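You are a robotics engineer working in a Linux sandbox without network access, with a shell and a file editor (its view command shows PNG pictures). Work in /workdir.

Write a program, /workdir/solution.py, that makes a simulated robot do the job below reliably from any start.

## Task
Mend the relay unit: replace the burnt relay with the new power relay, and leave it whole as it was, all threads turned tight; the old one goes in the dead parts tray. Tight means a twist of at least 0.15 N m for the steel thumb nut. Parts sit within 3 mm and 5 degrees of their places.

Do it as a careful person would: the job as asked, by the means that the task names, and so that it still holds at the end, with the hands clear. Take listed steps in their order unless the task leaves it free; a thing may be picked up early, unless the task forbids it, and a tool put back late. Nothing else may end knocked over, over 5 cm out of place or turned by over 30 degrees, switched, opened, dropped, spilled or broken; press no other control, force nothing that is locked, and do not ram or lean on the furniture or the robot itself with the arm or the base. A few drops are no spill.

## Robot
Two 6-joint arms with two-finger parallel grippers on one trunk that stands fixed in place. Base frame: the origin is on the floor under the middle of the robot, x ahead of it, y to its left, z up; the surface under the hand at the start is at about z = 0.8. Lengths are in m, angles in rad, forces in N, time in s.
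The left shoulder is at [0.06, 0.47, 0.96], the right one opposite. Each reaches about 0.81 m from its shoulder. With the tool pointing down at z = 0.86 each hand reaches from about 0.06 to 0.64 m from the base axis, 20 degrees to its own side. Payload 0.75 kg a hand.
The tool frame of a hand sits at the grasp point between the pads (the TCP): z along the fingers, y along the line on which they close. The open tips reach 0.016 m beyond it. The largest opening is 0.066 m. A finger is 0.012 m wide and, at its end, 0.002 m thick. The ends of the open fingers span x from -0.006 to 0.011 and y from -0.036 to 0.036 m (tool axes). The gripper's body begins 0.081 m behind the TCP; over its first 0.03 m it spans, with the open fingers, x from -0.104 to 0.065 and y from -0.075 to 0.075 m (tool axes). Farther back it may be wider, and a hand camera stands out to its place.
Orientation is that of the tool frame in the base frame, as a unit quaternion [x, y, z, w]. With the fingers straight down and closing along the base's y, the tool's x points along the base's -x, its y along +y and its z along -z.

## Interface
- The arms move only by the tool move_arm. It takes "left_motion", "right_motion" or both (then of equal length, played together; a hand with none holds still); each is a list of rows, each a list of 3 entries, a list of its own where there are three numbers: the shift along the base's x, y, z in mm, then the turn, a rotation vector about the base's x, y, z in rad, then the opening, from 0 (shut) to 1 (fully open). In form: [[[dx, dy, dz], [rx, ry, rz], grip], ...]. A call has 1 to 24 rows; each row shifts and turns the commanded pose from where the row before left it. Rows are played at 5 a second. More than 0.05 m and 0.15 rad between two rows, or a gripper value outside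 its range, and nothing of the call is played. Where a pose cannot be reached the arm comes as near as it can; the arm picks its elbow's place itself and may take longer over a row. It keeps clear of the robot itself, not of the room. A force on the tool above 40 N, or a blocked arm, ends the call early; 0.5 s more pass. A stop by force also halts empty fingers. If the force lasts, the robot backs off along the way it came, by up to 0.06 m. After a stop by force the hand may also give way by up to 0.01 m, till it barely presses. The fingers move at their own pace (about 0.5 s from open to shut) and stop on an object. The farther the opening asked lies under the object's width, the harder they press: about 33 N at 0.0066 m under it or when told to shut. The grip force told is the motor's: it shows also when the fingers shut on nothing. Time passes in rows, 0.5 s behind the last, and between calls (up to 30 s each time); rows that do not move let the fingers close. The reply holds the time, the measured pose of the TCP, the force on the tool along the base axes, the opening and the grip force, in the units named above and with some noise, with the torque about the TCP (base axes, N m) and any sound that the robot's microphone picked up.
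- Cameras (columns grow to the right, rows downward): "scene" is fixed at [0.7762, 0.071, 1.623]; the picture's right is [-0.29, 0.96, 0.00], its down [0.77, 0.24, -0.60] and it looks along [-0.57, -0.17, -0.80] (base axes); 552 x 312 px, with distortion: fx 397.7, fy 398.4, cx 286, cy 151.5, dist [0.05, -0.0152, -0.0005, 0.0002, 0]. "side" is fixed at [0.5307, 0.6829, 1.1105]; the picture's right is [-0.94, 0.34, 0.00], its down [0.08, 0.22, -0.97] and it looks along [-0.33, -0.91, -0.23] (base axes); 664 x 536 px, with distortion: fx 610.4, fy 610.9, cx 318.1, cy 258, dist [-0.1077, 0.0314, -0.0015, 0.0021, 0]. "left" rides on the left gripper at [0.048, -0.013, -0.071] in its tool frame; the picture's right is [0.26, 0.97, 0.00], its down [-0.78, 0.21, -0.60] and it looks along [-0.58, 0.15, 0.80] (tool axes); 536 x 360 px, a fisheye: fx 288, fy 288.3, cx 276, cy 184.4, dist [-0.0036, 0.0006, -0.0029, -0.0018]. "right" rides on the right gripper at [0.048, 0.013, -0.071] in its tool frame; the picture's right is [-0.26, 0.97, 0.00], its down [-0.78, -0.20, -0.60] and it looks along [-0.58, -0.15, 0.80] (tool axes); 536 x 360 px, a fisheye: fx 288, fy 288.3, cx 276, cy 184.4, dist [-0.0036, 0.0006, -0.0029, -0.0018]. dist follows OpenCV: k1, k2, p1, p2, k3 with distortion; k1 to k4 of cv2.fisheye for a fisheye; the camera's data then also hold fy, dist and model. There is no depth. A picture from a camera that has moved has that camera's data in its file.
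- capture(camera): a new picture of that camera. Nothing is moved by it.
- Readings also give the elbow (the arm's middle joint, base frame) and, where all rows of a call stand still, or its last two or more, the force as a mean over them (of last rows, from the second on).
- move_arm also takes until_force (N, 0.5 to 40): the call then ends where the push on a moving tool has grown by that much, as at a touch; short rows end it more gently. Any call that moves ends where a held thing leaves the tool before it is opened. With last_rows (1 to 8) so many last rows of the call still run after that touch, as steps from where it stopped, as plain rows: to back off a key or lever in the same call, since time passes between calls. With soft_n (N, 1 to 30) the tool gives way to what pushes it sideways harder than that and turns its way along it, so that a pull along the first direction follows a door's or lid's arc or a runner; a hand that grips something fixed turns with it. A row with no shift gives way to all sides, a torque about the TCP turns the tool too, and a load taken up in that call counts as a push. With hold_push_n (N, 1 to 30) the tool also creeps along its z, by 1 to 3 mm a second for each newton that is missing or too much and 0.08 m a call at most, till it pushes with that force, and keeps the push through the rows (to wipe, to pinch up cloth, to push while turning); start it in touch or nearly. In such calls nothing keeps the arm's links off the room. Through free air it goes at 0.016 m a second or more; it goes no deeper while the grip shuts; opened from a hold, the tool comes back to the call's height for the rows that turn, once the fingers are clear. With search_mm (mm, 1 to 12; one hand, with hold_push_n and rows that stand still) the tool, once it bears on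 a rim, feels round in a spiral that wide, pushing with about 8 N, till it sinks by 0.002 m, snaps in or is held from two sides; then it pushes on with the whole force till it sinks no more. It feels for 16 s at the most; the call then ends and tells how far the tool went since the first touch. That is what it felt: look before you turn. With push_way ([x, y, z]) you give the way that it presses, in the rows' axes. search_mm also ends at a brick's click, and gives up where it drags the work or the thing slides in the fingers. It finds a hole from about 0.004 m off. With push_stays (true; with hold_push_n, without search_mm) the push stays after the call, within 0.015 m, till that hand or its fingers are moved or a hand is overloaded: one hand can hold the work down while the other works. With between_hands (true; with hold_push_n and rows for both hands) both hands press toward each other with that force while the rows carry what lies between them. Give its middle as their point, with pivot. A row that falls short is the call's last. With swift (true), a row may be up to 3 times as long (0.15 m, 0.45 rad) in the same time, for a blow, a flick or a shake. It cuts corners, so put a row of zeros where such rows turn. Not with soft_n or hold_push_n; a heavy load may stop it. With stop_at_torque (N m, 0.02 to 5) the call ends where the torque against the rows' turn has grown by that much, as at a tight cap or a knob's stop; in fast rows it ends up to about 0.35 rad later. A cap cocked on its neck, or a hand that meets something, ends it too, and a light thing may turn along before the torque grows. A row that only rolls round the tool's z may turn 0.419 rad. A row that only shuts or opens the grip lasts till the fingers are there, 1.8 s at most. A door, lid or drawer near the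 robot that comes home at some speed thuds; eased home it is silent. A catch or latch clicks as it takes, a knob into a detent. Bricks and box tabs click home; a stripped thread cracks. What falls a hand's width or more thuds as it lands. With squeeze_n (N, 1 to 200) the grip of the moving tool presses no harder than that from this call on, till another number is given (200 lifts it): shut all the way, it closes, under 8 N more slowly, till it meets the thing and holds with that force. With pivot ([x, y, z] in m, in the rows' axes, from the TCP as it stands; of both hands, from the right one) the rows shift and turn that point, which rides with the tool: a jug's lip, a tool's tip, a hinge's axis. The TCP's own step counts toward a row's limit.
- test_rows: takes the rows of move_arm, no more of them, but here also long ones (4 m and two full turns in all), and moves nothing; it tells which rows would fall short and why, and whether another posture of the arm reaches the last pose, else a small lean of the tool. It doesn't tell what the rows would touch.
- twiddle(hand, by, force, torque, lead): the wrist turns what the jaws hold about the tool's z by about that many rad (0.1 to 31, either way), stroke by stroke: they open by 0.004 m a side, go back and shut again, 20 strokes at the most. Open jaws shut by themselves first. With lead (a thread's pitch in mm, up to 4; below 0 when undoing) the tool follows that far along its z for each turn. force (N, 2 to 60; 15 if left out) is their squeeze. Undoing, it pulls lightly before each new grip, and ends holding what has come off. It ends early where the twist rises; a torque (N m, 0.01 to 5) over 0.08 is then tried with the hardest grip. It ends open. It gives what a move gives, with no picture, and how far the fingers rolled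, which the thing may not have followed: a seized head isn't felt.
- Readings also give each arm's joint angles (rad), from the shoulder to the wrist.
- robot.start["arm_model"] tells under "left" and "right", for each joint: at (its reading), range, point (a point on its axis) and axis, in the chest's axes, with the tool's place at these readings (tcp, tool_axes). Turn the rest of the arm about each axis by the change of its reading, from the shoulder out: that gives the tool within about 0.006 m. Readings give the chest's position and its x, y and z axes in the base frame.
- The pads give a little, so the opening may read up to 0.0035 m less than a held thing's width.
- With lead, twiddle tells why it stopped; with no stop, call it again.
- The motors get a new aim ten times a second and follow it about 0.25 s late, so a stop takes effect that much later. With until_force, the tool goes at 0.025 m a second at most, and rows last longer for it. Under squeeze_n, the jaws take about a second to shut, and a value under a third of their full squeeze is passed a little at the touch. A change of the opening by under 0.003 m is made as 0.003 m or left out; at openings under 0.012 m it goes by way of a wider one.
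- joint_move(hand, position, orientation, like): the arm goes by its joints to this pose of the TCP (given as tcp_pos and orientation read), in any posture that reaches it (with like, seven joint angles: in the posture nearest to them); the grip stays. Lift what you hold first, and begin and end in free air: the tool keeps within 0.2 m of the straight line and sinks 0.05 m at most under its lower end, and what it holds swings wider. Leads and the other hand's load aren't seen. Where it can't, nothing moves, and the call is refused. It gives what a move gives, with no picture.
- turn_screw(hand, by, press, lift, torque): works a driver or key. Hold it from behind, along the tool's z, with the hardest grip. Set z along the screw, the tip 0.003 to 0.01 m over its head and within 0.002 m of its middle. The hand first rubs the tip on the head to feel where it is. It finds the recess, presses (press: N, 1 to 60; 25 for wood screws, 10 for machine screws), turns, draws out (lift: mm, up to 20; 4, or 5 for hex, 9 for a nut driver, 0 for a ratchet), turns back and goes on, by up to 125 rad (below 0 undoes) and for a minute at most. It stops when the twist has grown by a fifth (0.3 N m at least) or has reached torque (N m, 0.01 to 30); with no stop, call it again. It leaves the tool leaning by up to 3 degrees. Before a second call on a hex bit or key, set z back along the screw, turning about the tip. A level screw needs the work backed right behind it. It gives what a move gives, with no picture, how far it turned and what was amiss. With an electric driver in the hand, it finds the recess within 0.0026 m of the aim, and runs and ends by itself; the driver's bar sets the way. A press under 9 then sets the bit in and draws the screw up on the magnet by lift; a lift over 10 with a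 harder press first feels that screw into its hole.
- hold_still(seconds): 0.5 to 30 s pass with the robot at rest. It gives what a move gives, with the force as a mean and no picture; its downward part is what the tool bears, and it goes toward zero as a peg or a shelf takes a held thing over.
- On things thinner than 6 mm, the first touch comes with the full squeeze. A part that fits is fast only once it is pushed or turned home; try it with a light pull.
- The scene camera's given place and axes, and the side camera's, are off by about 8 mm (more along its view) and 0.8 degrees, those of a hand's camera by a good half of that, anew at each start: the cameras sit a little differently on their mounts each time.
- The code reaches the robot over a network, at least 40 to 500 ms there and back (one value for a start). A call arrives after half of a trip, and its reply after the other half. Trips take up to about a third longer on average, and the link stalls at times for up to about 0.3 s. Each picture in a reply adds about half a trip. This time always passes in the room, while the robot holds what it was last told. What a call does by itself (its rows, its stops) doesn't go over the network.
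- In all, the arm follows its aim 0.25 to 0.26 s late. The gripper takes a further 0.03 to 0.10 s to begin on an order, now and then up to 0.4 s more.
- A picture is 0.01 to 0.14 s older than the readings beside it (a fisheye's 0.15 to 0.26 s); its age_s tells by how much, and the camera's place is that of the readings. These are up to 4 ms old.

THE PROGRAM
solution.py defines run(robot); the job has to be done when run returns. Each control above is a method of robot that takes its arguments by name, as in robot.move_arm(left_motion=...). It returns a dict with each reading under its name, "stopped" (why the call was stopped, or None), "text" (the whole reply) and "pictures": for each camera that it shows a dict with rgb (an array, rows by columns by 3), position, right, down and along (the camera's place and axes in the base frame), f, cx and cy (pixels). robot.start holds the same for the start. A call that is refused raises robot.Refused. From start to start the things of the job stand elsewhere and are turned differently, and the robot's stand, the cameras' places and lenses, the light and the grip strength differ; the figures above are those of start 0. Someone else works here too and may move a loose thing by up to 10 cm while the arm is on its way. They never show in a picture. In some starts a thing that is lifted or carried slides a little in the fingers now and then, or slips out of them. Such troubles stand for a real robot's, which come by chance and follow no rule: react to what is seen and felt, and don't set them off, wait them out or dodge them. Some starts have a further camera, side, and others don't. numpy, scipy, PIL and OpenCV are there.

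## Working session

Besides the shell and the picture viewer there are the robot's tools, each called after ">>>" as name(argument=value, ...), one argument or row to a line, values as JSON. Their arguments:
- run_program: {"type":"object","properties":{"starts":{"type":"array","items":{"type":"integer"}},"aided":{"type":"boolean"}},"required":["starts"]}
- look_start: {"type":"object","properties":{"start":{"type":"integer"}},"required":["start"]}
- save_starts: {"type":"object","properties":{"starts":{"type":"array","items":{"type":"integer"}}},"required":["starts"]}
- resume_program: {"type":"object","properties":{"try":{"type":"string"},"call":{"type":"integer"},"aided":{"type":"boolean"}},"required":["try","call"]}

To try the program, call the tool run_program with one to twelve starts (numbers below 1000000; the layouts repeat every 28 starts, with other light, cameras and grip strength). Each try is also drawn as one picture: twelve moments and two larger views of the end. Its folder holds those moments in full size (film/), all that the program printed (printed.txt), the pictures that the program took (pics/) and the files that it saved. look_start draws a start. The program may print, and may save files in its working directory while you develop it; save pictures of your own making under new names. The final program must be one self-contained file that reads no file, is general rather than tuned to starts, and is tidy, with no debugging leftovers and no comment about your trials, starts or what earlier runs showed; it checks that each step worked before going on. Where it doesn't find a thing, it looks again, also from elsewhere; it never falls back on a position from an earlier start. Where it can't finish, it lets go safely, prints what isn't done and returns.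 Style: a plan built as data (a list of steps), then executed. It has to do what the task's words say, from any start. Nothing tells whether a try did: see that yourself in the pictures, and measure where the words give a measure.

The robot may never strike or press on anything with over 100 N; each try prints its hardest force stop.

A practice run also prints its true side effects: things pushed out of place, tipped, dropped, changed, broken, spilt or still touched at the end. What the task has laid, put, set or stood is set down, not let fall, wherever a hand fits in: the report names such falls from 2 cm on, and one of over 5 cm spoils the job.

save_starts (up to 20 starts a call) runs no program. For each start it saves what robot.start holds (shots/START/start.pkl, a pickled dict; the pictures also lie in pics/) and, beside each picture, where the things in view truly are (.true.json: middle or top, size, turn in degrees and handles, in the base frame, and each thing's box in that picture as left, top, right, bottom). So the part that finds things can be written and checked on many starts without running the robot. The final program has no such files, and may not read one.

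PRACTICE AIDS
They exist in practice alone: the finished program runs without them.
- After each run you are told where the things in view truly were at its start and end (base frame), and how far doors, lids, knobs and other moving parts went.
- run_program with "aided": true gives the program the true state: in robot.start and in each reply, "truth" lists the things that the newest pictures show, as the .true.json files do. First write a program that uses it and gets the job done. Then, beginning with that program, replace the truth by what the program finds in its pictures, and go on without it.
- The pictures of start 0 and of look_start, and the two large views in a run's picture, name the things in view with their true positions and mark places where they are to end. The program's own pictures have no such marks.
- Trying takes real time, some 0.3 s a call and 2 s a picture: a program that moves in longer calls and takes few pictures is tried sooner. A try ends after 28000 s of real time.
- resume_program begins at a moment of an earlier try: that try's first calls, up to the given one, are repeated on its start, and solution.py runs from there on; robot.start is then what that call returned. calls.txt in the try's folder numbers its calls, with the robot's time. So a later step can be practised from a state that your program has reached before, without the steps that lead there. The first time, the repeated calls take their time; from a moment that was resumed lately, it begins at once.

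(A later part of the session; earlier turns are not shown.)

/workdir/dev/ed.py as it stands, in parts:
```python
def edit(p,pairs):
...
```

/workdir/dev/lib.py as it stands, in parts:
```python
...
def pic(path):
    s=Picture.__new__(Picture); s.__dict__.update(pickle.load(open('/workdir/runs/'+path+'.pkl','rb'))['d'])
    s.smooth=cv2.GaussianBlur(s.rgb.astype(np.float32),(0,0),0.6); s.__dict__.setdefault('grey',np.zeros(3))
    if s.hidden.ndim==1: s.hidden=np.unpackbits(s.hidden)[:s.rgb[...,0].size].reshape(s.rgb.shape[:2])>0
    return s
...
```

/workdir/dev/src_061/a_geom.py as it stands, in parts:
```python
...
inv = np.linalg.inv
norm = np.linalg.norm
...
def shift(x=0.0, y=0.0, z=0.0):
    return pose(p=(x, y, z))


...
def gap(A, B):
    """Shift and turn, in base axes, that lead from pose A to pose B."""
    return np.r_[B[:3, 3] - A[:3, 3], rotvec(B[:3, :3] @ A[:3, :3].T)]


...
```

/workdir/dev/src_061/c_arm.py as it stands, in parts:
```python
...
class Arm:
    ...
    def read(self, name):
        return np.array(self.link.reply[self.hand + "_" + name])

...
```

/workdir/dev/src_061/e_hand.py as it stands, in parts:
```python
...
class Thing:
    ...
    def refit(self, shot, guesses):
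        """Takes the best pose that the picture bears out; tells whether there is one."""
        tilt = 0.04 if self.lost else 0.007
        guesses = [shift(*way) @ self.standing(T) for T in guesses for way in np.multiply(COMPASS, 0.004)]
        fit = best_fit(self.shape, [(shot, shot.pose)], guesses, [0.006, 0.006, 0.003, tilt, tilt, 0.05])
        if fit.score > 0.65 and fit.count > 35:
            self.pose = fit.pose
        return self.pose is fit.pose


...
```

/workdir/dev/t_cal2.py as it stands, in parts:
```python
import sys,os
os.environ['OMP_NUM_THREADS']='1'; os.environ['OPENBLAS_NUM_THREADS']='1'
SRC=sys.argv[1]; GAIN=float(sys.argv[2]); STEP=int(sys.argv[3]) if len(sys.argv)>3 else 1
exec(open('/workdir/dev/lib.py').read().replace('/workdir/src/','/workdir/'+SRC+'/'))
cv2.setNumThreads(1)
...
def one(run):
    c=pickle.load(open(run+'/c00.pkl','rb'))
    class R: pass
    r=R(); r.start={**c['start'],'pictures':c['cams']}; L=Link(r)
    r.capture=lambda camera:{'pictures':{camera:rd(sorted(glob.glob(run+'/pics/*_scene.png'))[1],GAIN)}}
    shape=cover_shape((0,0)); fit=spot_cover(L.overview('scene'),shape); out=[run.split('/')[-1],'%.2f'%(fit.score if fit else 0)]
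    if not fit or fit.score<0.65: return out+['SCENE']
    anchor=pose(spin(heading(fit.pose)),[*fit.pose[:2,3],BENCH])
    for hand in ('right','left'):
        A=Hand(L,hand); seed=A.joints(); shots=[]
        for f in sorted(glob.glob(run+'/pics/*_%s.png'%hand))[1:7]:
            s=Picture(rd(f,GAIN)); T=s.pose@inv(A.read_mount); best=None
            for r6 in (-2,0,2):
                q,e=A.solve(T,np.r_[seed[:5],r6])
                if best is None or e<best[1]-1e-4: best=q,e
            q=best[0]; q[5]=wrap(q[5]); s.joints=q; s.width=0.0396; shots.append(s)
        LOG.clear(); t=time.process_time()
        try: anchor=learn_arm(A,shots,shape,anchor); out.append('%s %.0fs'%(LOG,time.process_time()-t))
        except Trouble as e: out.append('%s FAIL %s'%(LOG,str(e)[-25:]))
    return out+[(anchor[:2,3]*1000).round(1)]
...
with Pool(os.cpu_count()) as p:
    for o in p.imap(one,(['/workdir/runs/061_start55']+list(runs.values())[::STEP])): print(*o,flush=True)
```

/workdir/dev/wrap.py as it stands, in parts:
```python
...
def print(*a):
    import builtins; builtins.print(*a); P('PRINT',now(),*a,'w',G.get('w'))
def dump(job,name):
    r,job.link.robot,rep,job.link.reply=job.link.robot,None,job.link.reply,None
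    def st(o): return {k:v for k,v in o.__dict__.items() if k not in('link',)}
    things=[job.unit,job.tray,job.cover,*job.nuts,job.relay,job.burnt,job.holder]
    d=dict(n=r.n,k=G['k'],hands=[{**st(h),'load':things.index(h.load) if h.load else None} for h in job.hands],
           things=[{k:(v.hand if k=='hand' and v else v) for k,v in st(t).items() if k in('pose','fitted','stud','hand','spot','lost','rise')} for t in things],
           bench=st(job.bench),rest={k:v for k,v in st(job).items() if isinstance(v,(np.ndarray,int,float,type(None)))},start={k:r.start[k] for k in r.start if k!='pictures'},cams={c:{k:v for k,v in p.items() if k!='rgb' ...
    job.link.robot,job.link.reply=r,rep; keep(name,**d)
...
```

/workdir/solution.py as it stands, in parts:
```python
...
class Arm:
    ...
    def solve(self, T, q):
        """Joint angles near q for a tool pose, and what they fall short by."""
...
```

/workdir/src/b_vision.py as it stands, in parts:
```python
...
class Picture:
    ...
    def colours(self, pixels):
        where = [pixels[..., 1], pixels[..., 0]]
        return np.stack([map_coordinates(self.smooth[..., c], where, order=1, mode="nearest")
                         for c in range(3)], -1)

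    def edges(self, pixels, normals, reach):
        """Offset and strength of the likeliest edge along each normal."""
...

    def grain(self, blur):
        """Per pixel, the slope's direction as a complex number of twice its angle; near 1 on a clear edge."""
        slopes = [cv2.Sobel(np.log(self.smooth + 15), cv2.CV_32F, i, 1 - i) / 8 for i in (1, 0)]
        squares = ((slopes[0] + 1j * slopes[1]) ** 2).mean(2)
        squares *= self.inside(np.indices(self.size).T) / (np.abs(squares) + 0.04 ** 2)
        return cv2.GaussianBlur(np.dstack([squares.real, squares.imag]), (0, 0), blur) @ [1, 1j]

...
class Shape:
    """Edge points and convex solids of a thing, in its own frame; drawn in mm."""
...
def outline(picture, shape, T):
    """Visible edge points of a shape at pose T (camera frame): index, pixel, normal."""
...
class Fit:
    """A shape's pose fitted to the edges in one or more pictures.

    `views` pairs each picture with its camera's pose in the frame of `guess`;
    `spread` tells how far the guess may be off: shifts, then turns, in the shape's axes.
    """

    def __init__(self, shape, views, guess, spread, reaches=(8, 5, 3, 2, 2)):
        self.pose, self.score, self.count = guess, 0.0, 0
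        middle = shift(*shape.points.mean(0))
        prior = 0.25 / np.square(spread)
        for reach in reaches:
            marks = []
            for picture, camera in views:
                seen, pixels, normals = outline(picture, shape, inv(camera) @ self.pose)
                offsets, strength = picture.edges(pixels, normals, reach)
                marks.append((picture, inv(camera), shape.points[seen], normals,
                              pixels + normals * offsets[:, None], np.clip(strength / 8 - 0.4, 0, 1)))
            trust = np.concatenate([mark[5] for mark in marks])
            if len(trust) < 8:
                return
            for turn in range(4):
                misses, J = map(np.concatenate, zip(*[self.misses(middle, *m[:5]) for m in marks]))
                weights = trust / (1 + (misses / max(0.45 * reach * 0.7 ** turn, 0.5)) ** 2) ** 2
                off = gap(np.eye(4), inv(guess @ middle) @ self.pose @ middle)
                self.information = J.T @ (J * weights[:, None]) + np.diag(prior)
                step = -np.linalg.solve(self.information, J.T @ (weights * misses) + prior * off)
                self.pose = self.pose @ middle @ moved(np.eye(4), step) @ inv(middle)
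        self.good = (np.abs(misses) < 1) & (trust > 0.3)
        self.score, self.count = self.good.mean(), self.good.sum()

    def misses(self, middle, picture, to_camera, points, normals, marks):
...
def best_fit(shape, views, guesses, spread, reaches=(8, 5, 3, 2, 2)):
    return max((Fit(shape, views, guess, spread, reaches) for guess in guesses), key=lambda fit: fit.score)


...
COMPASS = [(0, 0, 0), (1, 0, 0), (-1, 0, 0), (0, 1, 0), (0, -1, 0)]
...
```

View /workdir/v/a.png

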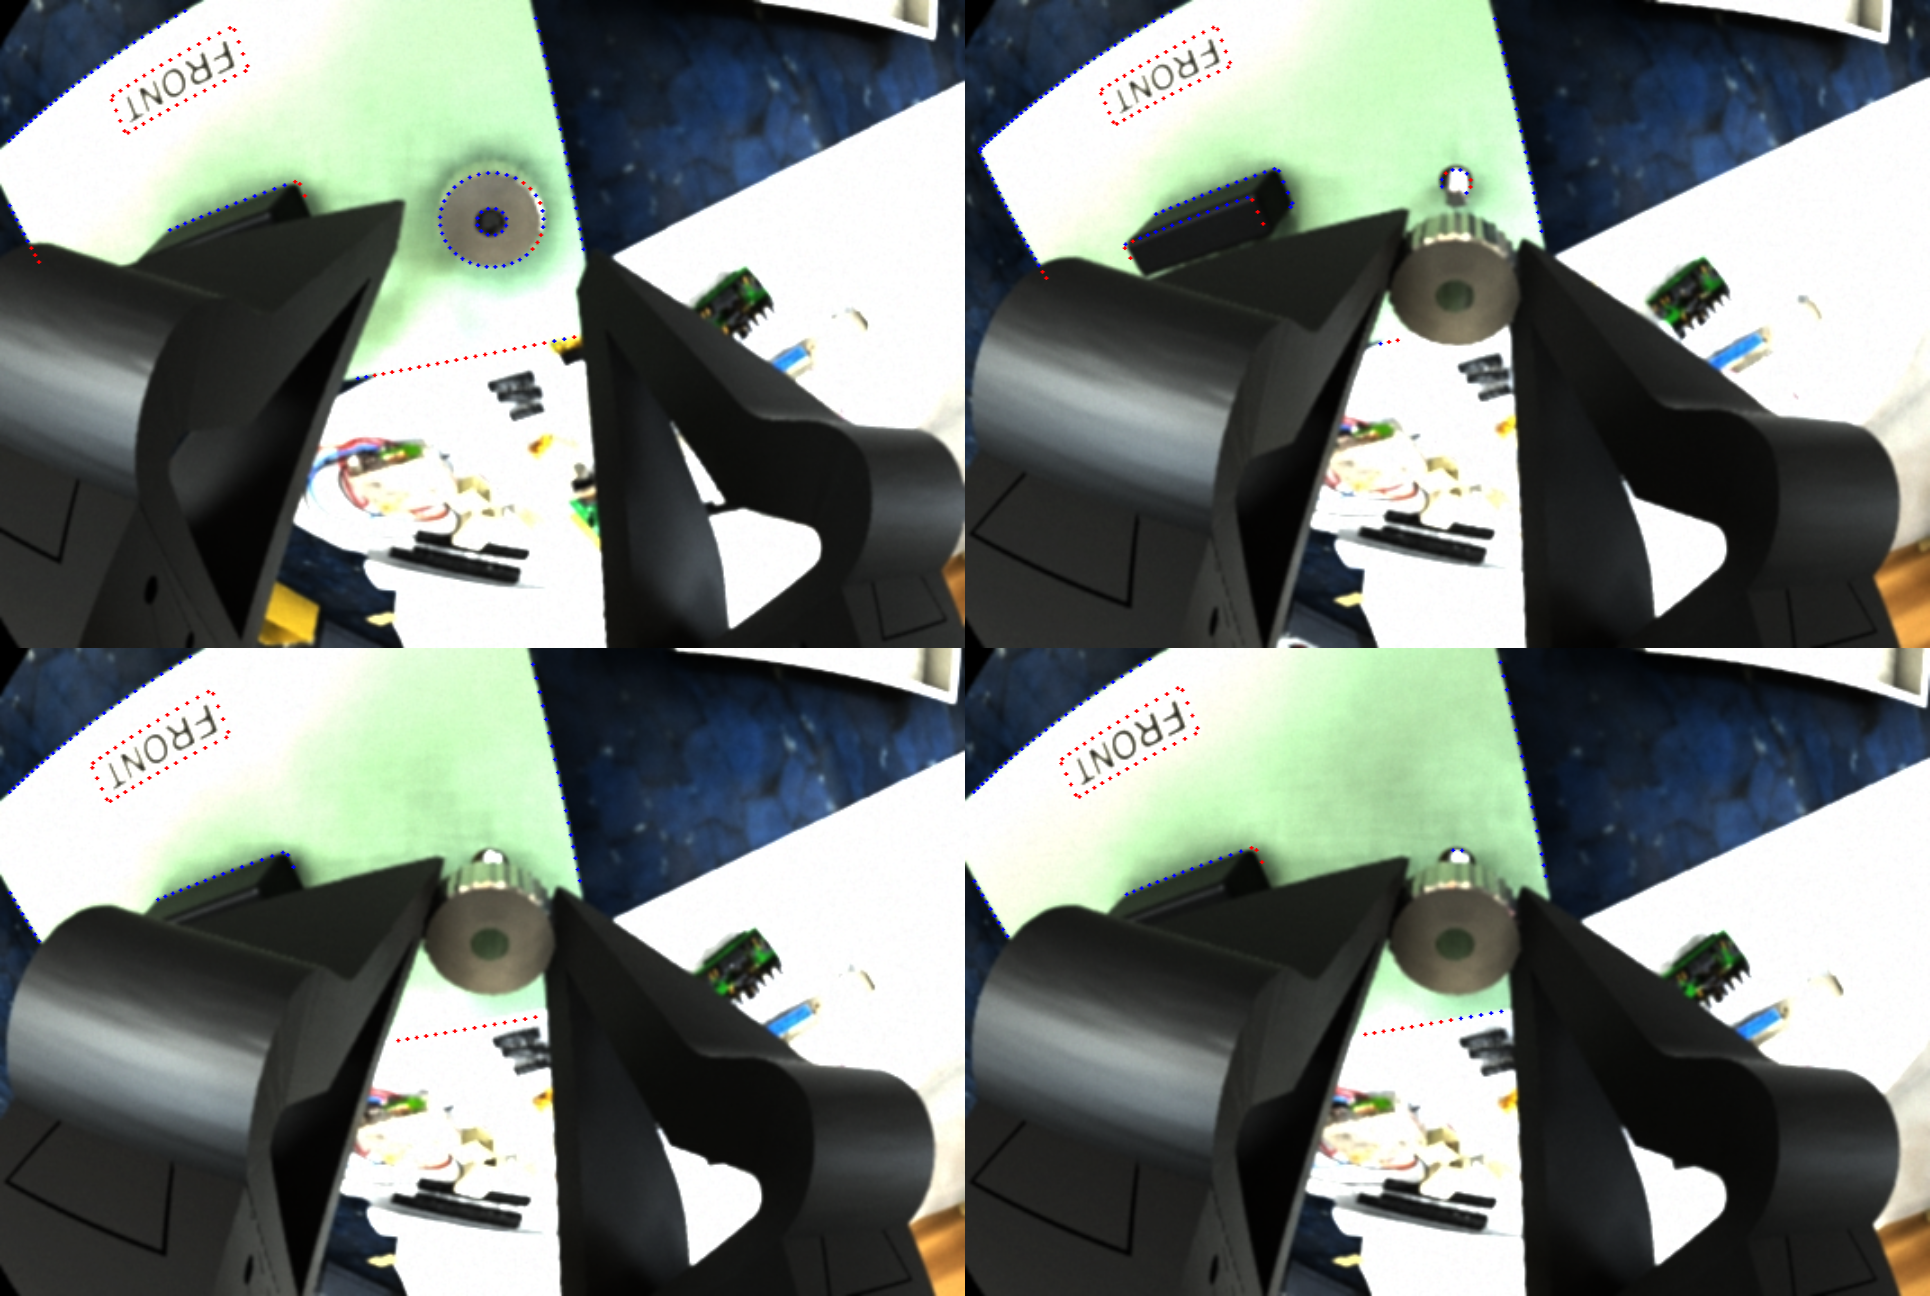

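```bash
cd /workdir; python3 - <<'E'
exec(open('dev/ed.py').read())
edit('src/b_vision.py',[
('''    def grain(self, blur):''','''    def washed(self, pixels, normals):
        """Whether glare has whitened both sides of an edge."""
        return np.min([self.colours(pixels + side * normals) for side in (-1.5, 1.5)], (0, 2)) > 240

    def grain(self, blur):'''),
('''    `spread` tells how far the guess may be off: shifts, then turns, in the shape's axes.
''','''    `spread` tells how far the guess may be off: shifts, then turns, in the shape's axes.
    `score` is the share of the edge points that are borne out; those lost in glare count little.
'''),
('''            marks = []
''','''            marks, washed = [], 0
'''),
('''                offsets, strength = picture.edges(pixels, normals, reach)
''','''                offsets, strength = picture.edges(pixels, normals, reach)
                washed += (picture.washed(pixels, normals) & (strength < 5.6)).sum()
'''),
('''        self.good = (np.abs(misses) < 1) & (trust > 0.3)
        self.score, self.count = self.good.mean(), self.good.sum()
''','''        self.count = ((np.abs(misses) < 1) & (trust > 0.3)).sum()
        self.score = self.count / (len(trust) - 0.7 * washed)
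'''),
])
E
grep -n "\.good\|\.information" src/*.py
cat > /tmp/t4.py <<'E'
import os
os.environ['OMP_NUM_THREADS']='1'; os.environ['OPENBLAS_NUM_THREADS']='1'
exec(open('/workdir/dev/lib.py').read()); cv2.setNumThreads(1)
import re
from multiprocessing import Pool
cases=[]
for f in sorted(glob.glob('/workdir/runs/05[0-9]*/log.txt')+glob.glob('/workdir/runs/06*/log.txt')):
    for l in open(f):
        m=re.match(r'\s+see (p\d+) (.*) (OK|FAIL) (\S+)/(\d+) d (\S+.*?) at \[(\S+) (\S+) .*?(T\[.*)?$',l)
        if m and os.path.exists(f[:-7]+m[1]+'.pkl'): cases.append((f.split('/')[-2]+'/'+m[1],m[2],m[3],float(m[4]),m[6],m[7],m[8],m[9]))
def sc(s,sh,T):
    i,px,n=outline(s,sh,inv(s.pose)@T)
    if len(i)<8: return 0,0
    off,st=s.edges(px,n,2); good=(abs(off)<1)&(st>5.6); w=(s.washed(px,n)&(st<5.6)).sum()
    return good.mean(),good.sum()/(len(i)-0.7*w)
def one(c):
    s=pic(c[0]); sh=Shape(); sh.points,sh.ways,sh.solids=s.shape
    a=sc(s,sh,s.fit); b=None
    if c[2]=='OK' and a[1]-a[0]>0.03 or hash(c[0])%25==0 and c[2]=='OK':
        rng=np.random.default_rng(abs(hash(c[0]))%1000); ang=rng.uniform(0,6.28); d=rng.uniform(0.015,0.06)
        T=shift(d*np.cos(ang),d*np.sin(ang))@s.fit
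        f=best_fit(sh,[(s,s.pose)],[shift(*w)@T for w in np.multiply(COMPASS,0.004)],[0.006,0.006,0.003,0.007,0.007,0.05])
        b=(*sc(s,sh,f.pose),f.count,norm(gap(f.pose,s.fit)[:3])*1000,norm(gap(f.pose,T)[:2])*1000)
    return c,a,b
with Pool(2) as p: R=p.map(one,cases,20)
pickle.dump(R,open('/tmp/t4.pkl','wb'))
print(len(R))
for c,a,b in R:
    if c[2]=='FAIL': print(c[0],c[1],'%.2f -> %.2f'%a,c[4][:18],c[5],c[6],(c[7] or '')[:22])
W=[(c,b) for c,a,b in R if b and b[3]>3]
print(len(W),'wrong fits; old>0.65',sum(b[0]>0.65 and b[2]>35 for c,b in W),'new>0.65',sum(b[1]>0.65 and b[2]>35 for c,b in W),'new>0.5 & near',sum(b[1]>0.5 and b[2]>35 and b[4]<1.5 for c,b in W))
for c,b in sorted(W,key=lambda x:-x[1][1])[:15]: print(c[0],c[1],np.round(b,2))
E
time python3 /tmp/t4.py
```

```text
src/b_vision.py:251:                self.information = J.T @ (J * weights[:, None]) + np.diag(prior)
src/b_vision.py:252:                step = -np.linalg.solve(self.information, J.T @ (weights * misses) + prior * off)
4408
050_start0/p091 relay unit 0.41 -> 0.41 [-4.9 -3.4 -1.4 -3 370.0 -87.0 T[364 -88 849 y-111.0 
050_start12/p042 relay unit 0.65 -> 0.65 [0.7 -0.2 0.6 -3.9 367.8 -61.6 T[369 -62 849 y-105.0 
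050_start23/p123 relay unit 0.37 -> 0.37 [-4.3 -2.2 -1.6 -1 302.4 -92.8 T[307 -99 849 y-73.0 t
051_start113/p025 relay holder 0.64 -> 0.64 False 528.0 -274.3 T[528 -267 814 y-118.0
051_start113/p026 relay holder 0.64 -> 0.64 False 530.4 -275.7 T[528 -267 814 y-118.0
051_start113/p027 relay holder 0.44 -> 0.44 False 541.1 -279.6 T[528 -267 814 y-118.0
051_start113/p124 relay unit 0.64 -> 0.64 [-1.1 -0.6 0.1 -13 410.6 -92.1 T[408 -86 849 y-73.0 t
051_start115/p081 relay unit 0.62 -> 0.62 [0.0 -0.0 0.0 -2.5 343.3 -59.5 T[338 -57 849 y-107.0 
051_start115/p083 relay unit 0.64 -> 0.64 [0.1 0.0 -0.0 -2.4 343.3 -59.6 T[338 -57 849 y-107.0 
051_start115/p095 thumb nut 0.08 -> 0.08 [0.3 -2.7 -0.1 -0. 456.8 338.2 T[451 411 807 y-34.0 t
051_start116/p109 thumb nut 0.05 -> 0.05 [-2.9 0.6 -0.0 -0. 559.7 -456.5 T[545 -513 807 y-57.0 
051_start119/p102 thumb nut 0.10 -> 0.10 [-2.4 4.6 -1.1 0.7 491.1 -345.1 T[568 -342 807 y-24.0 
051_start119/p148 relay unit 0.65 -> 0.65 [0.2 1.5 -0.3 18.5 342.0 -71.2 T[342 -68 849 y-46.0 t
051_start119/p156 relay unit 0.63 -> 0.63 [0.3 0.2 -0.2 2.6  342.1 -70.5 T[342 -68 849 y-46.0 t
051_start120/p077 relay unit 0.57 -> 0.57 [-4.1 -1.9 0.7 -19 399.0 -97.7 T[406 -93 849 y-103.0 
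051_start120/p083 cover 0.14 -> 0.14 [-0.5 3.6 0.1 -13. 397.9 -787.7 T[374 -870 840 y-93.0 
051_start122/p077 relay unit 0.47 -> 0.47 [-4.7 -1.4 -0.1 3. 431.1 -29.3 T[428 -35 849 y-69.0 t
053_start126/p068 cover 0.30 -> 0.30 [4.0 -4.6 6.2 -13. 403.1 -799.1 T[343 -786 840 y-92.0 
055_start136/p079 new relay 0.13 -> 0.13 [-4.5 -1.2 -2.4 -1 349.5 -401.2 T[313 -387 814 y27.0 t
055_start136/p111 relay unit 0.43 -> 0.43 [-4.2 -4.4 0.3 -38 345.3 -76.9 T[336 -72 849 y-112.0 
055_start137/p095 relay unit 0.35 -> 0.35 [0.2 -0.9 0.8 -3.6 450.0 -47.4 T[453 -65 849 y-61.0 t
055_start140/p025 relay holder 0.54 -> 0.54 False 475.0 -302.0 T[460 -299 814 y-90.0 
055_start141/p025 relay holder 0.62 -> 0.62 False 529.4 -272.9 T[528 -267 814 y-118.0
055_start141/p026 relay holder 0.64 -> 0.64 False 532.3 -272.4 T[528 -267 814 y-118.0
055_start141/p027 relay holder 0.47 -> 0.47 False 548.3 -283.8 T[528 -267 814 y-118.0
055_start141/p081 new relay 0.11 -> 0.11 [-4.8 -0.8 -1.0 6. 416.5 -438.4 T[414 -493 814 y-127.0
055_start142/p126 thumb nut 0.24 -> 0.24 [1.9 0.9 0.1 0.2 0 454.6 -458.3 T[463 -460 811 y-90.0 
055_start143/p117 cover 0.26 -> 0.26 [0.3 -4.6 -0.2 -3. 394.1 -797.7 T[396 -730 840 y-89.0 
055_start144/p122 cover 0.16 -> 0.16 [5.1 -2.3 1.9 -21. 455.2 -557.3 T[488 -622 840 y-80.0 
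055_start145/p086 new relay 0.13 -> 0.13 [-2.3 -2.6 -3.9 5. 394.1 -338.7 T[475 -340 812 y69.0 t
055_start146/p109 cover 0.15 -> 0.15 [3.0 5.3 4.0 51.4  417.6 -783.2 T[455 -743 840 y-90.0 
058_start57/p025 relay holder 0.63 -> 0.63 False 530.1 -274.8 T[528 -267 814 y-118.0
061_start139/p081 relay unit 0.55 -> 0.55 [-2.9 -2.4 0.6 -15 397.3 -2.6 T[398 -5 849 y-106.0 t
061_start217/p084 relay unit 0.26 -> 0.26 [-0.8 2.4 -2.4 9.0 425.0 -70.1 T[425 -82 849 y-98.0 t
061_start218/p073 new relay 0.06 -> 0.06 [-1.4 4.7 -0.4 -1. 415.8 -463.5 T[387 -436 822 y-33.0 
061_start221/p081 relay unit 0.64 -> 0.64 [-2.8 -5.5 0.5 -1. 452.4 -47.5 T[458 -60 849 y-61.0 t
062_start55/p045 relay unit 0.63 -> 0.79 [0.3 -0.5 -0.1 -2. 402.6 1.0 T[405 0 849 y-108.0 t0
062_start55/p122 relay unit 0.58 -> 0.82 [0.4 -0.3 0.1 -1.5 399.9 0.2 T[402 -1 849 y-108.0 t
062_start55/p124 relay unit 0.58 -> 0.81 [0.2 -0.4 -0.2 -2. 400.1 -0.0 T[402 -1 849 y-108.0 t
062_start55/p126 relay unit 0.58 -> 0.82 [0.6 -0.6 -0.3 -2. 400.0 -0.1 T[402 -1 849 y-108.0 t
062_start55/p128 relay unit 0.61 -> 0.80 [-1.3 -0.4 -1.3 -3 398.6 -0.1 T[402 -1 849 y-108.0 t
062_start55/p130 relay unit 0.60 -> 0.78 [-1.1 0.7 0.3 12.3 398.8 0.0 T[402 -1 849 y-108.0 t
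062_start55/p132 relay unit 0.60 -> 0.83 [0.4 -1.6 -1.4 -16 400.1 0.1 T[402 -1 849 y-108.0 t
062_start6/p078 cover 0.11 -> 0.11 [2.5 -2.8 1.1 -7.0 420.5 -786.8 T[451 -691 840 y-91.0 
219 wrong fits; old>0.65 0 new>0.65 0 new>0.5 & near 0
061_start223/p089 relay unit [ 0.62  0.62 89.   23.53  1.69]
051_start120/p053 relay unit [ 0.6   0.6  83.   13.69  4.52]
051_start123/p112 relay unit [  0.55   0.55 106.    14.61   8.01]
061_start221/p123 relay unit [ 0.55  0.55 23.   56.24  3.58]
061_start215/p119 relay unit [  0.54   0.54 102.    11.11   3.91]
053_start132/p132 relay unit [ 0.54  0.54 61.   60.11  4.1 ]
050_start12/p049 relay unit [  0.53   0.53 132.    12.35   5.11]
062_start55/p025 dead parts tray [  0.47   0.5  171.    14.36   9.61]
055_start137/p073 relay unit [  0.5    0.5  264.    18.91   3.4 ]
055_start137/p072 relay unit [  0.49   0.49 312.    19.22   3.7 ]
051_start120/p087 cover [ 0.43  0.49 84.   43.62  4.12]
061_start215/p091 relay unit [ 0.49  0.49 68.   37.15  4.1 ]
052_start3/p041 relay unit [ 0.49  0.49 70.   16.21  4.87]
051_start122/p078 relay unit [  0.48   0.48 287.    49.25   7.85]
055_start143/p030 relay unit [  0.45   0.46 140.    40.2    4.65]
real	0m27.924s
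user	0m32.423s
sys	0m6.323s
```

```bash
cd /workdir; python3 - <<'E'
exec(open('dev/ed.py').read())
edit('src/b_vision.py',[
('''                self.information = J.T @ (J * weights[:, None]) + np.diag(prior)
                step = -np.linalg.solve(self.information, J.T''','''                information = J.T @ (J * weights[:, None]) + np.diag(prior)
                step = -np.linalg.solve(information, J.T'''),
])
edit('src/e_hand.py',[
('''        """Takes the best pose that the picture bears out; tells whether there is one."""
''','''        """Takes the best pose that the picture bears out, if any; a new place needs more proof than the old one."""
'''),
('''        if fit.score > 0.65 and fit.count > 35:
''','''        stays = self.pose is not None and norm(gap(self.pose, fit.pose)[:2]) < 0.0015
        if fit.score > (0.56 if stays else 0.65) and fit.count > 35:
'''),
])
E
cat src/[a-y]_*.py > solution.py; python3 -m py_compile solution.py; python3 dev/lint.py | grep -v "unused local"; awk 'length>120' solution.py; wc -l solution.py
sed -i 's/\[::STEP\])): print/[::STEP])): print/; s/try: anchor=learn_arm(A,shots,shape,anchor); out/try: _a=learn_arm(A,shots,shape,anchor); anchor=anchor if _a is None else _a; LOG.append(_a is not None); out/' dev/t_cal2.py; timeout 150 python3 dev/t_cal2.py src 1 8; rm -rf dev/src_063; cp -r src dev/src_063; cp solution.py dev/final_063.py
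```

```text
unused globals set()
unknown attrs ['Refused', 'as_matrix', 'as_rotvec', 'capture', 'fun', 'normal', 'start', 'undistortPoints', 'uniform', 'x']
unused attrs []
long lines [] total 2141
2141 solution.py
061_start55 0.96 [6, 6, 6, True] 5s [4, 5, 5, 4, False] 5s [402.9   1.6]
050_start0 0.95 [6, 6, 6, True] 5s [6, 6, 6, True] 5s [374.2 -78.5]
050_start7 0.96 [6, 6, 6, True] 5s [6, 6, 6, 5, True] 5s [334.5 -71.4]
048_start5 0.94 [6, 6, 6, True] 5s [5, 6, 6, True] 5s [311.  -15.8]
048_start24 0.98 [6, 6, 6, True] 5s [6, 6, 6, True] 5s [349.  -56.6]
051_start117 0.95 [3, 6, 6, True] 6s [5, 6, 6, 5, True] 5s [309.2 -15.4]
058_start125 0.92 [6, 6, 6, True] 5s [6, 6, 6, True] 6s [377.9 -93. ]
054_start133 0.94 [6, 6, 6, True] 5s [6, 6, 6, True] 6s [436.8 -78.9]
055_start141 0.94 [6, 6, 6, True] 6s [6, 6, 6, True] 6s [416.8 -80. ]
058_start209 0.90 [6, 6, 6, True] 6s [6, 6, 6, True] 6s [378.8 -93.1]
058_start64 0.97 [6, 6, 6, True] 6s [4, 6, 6, True] 5s [409.7 -87.1]
061_start218 0.96 [5, 6, 6, True] 6s [6, 6, 6, True] 5s [444.3 -65.6]
```

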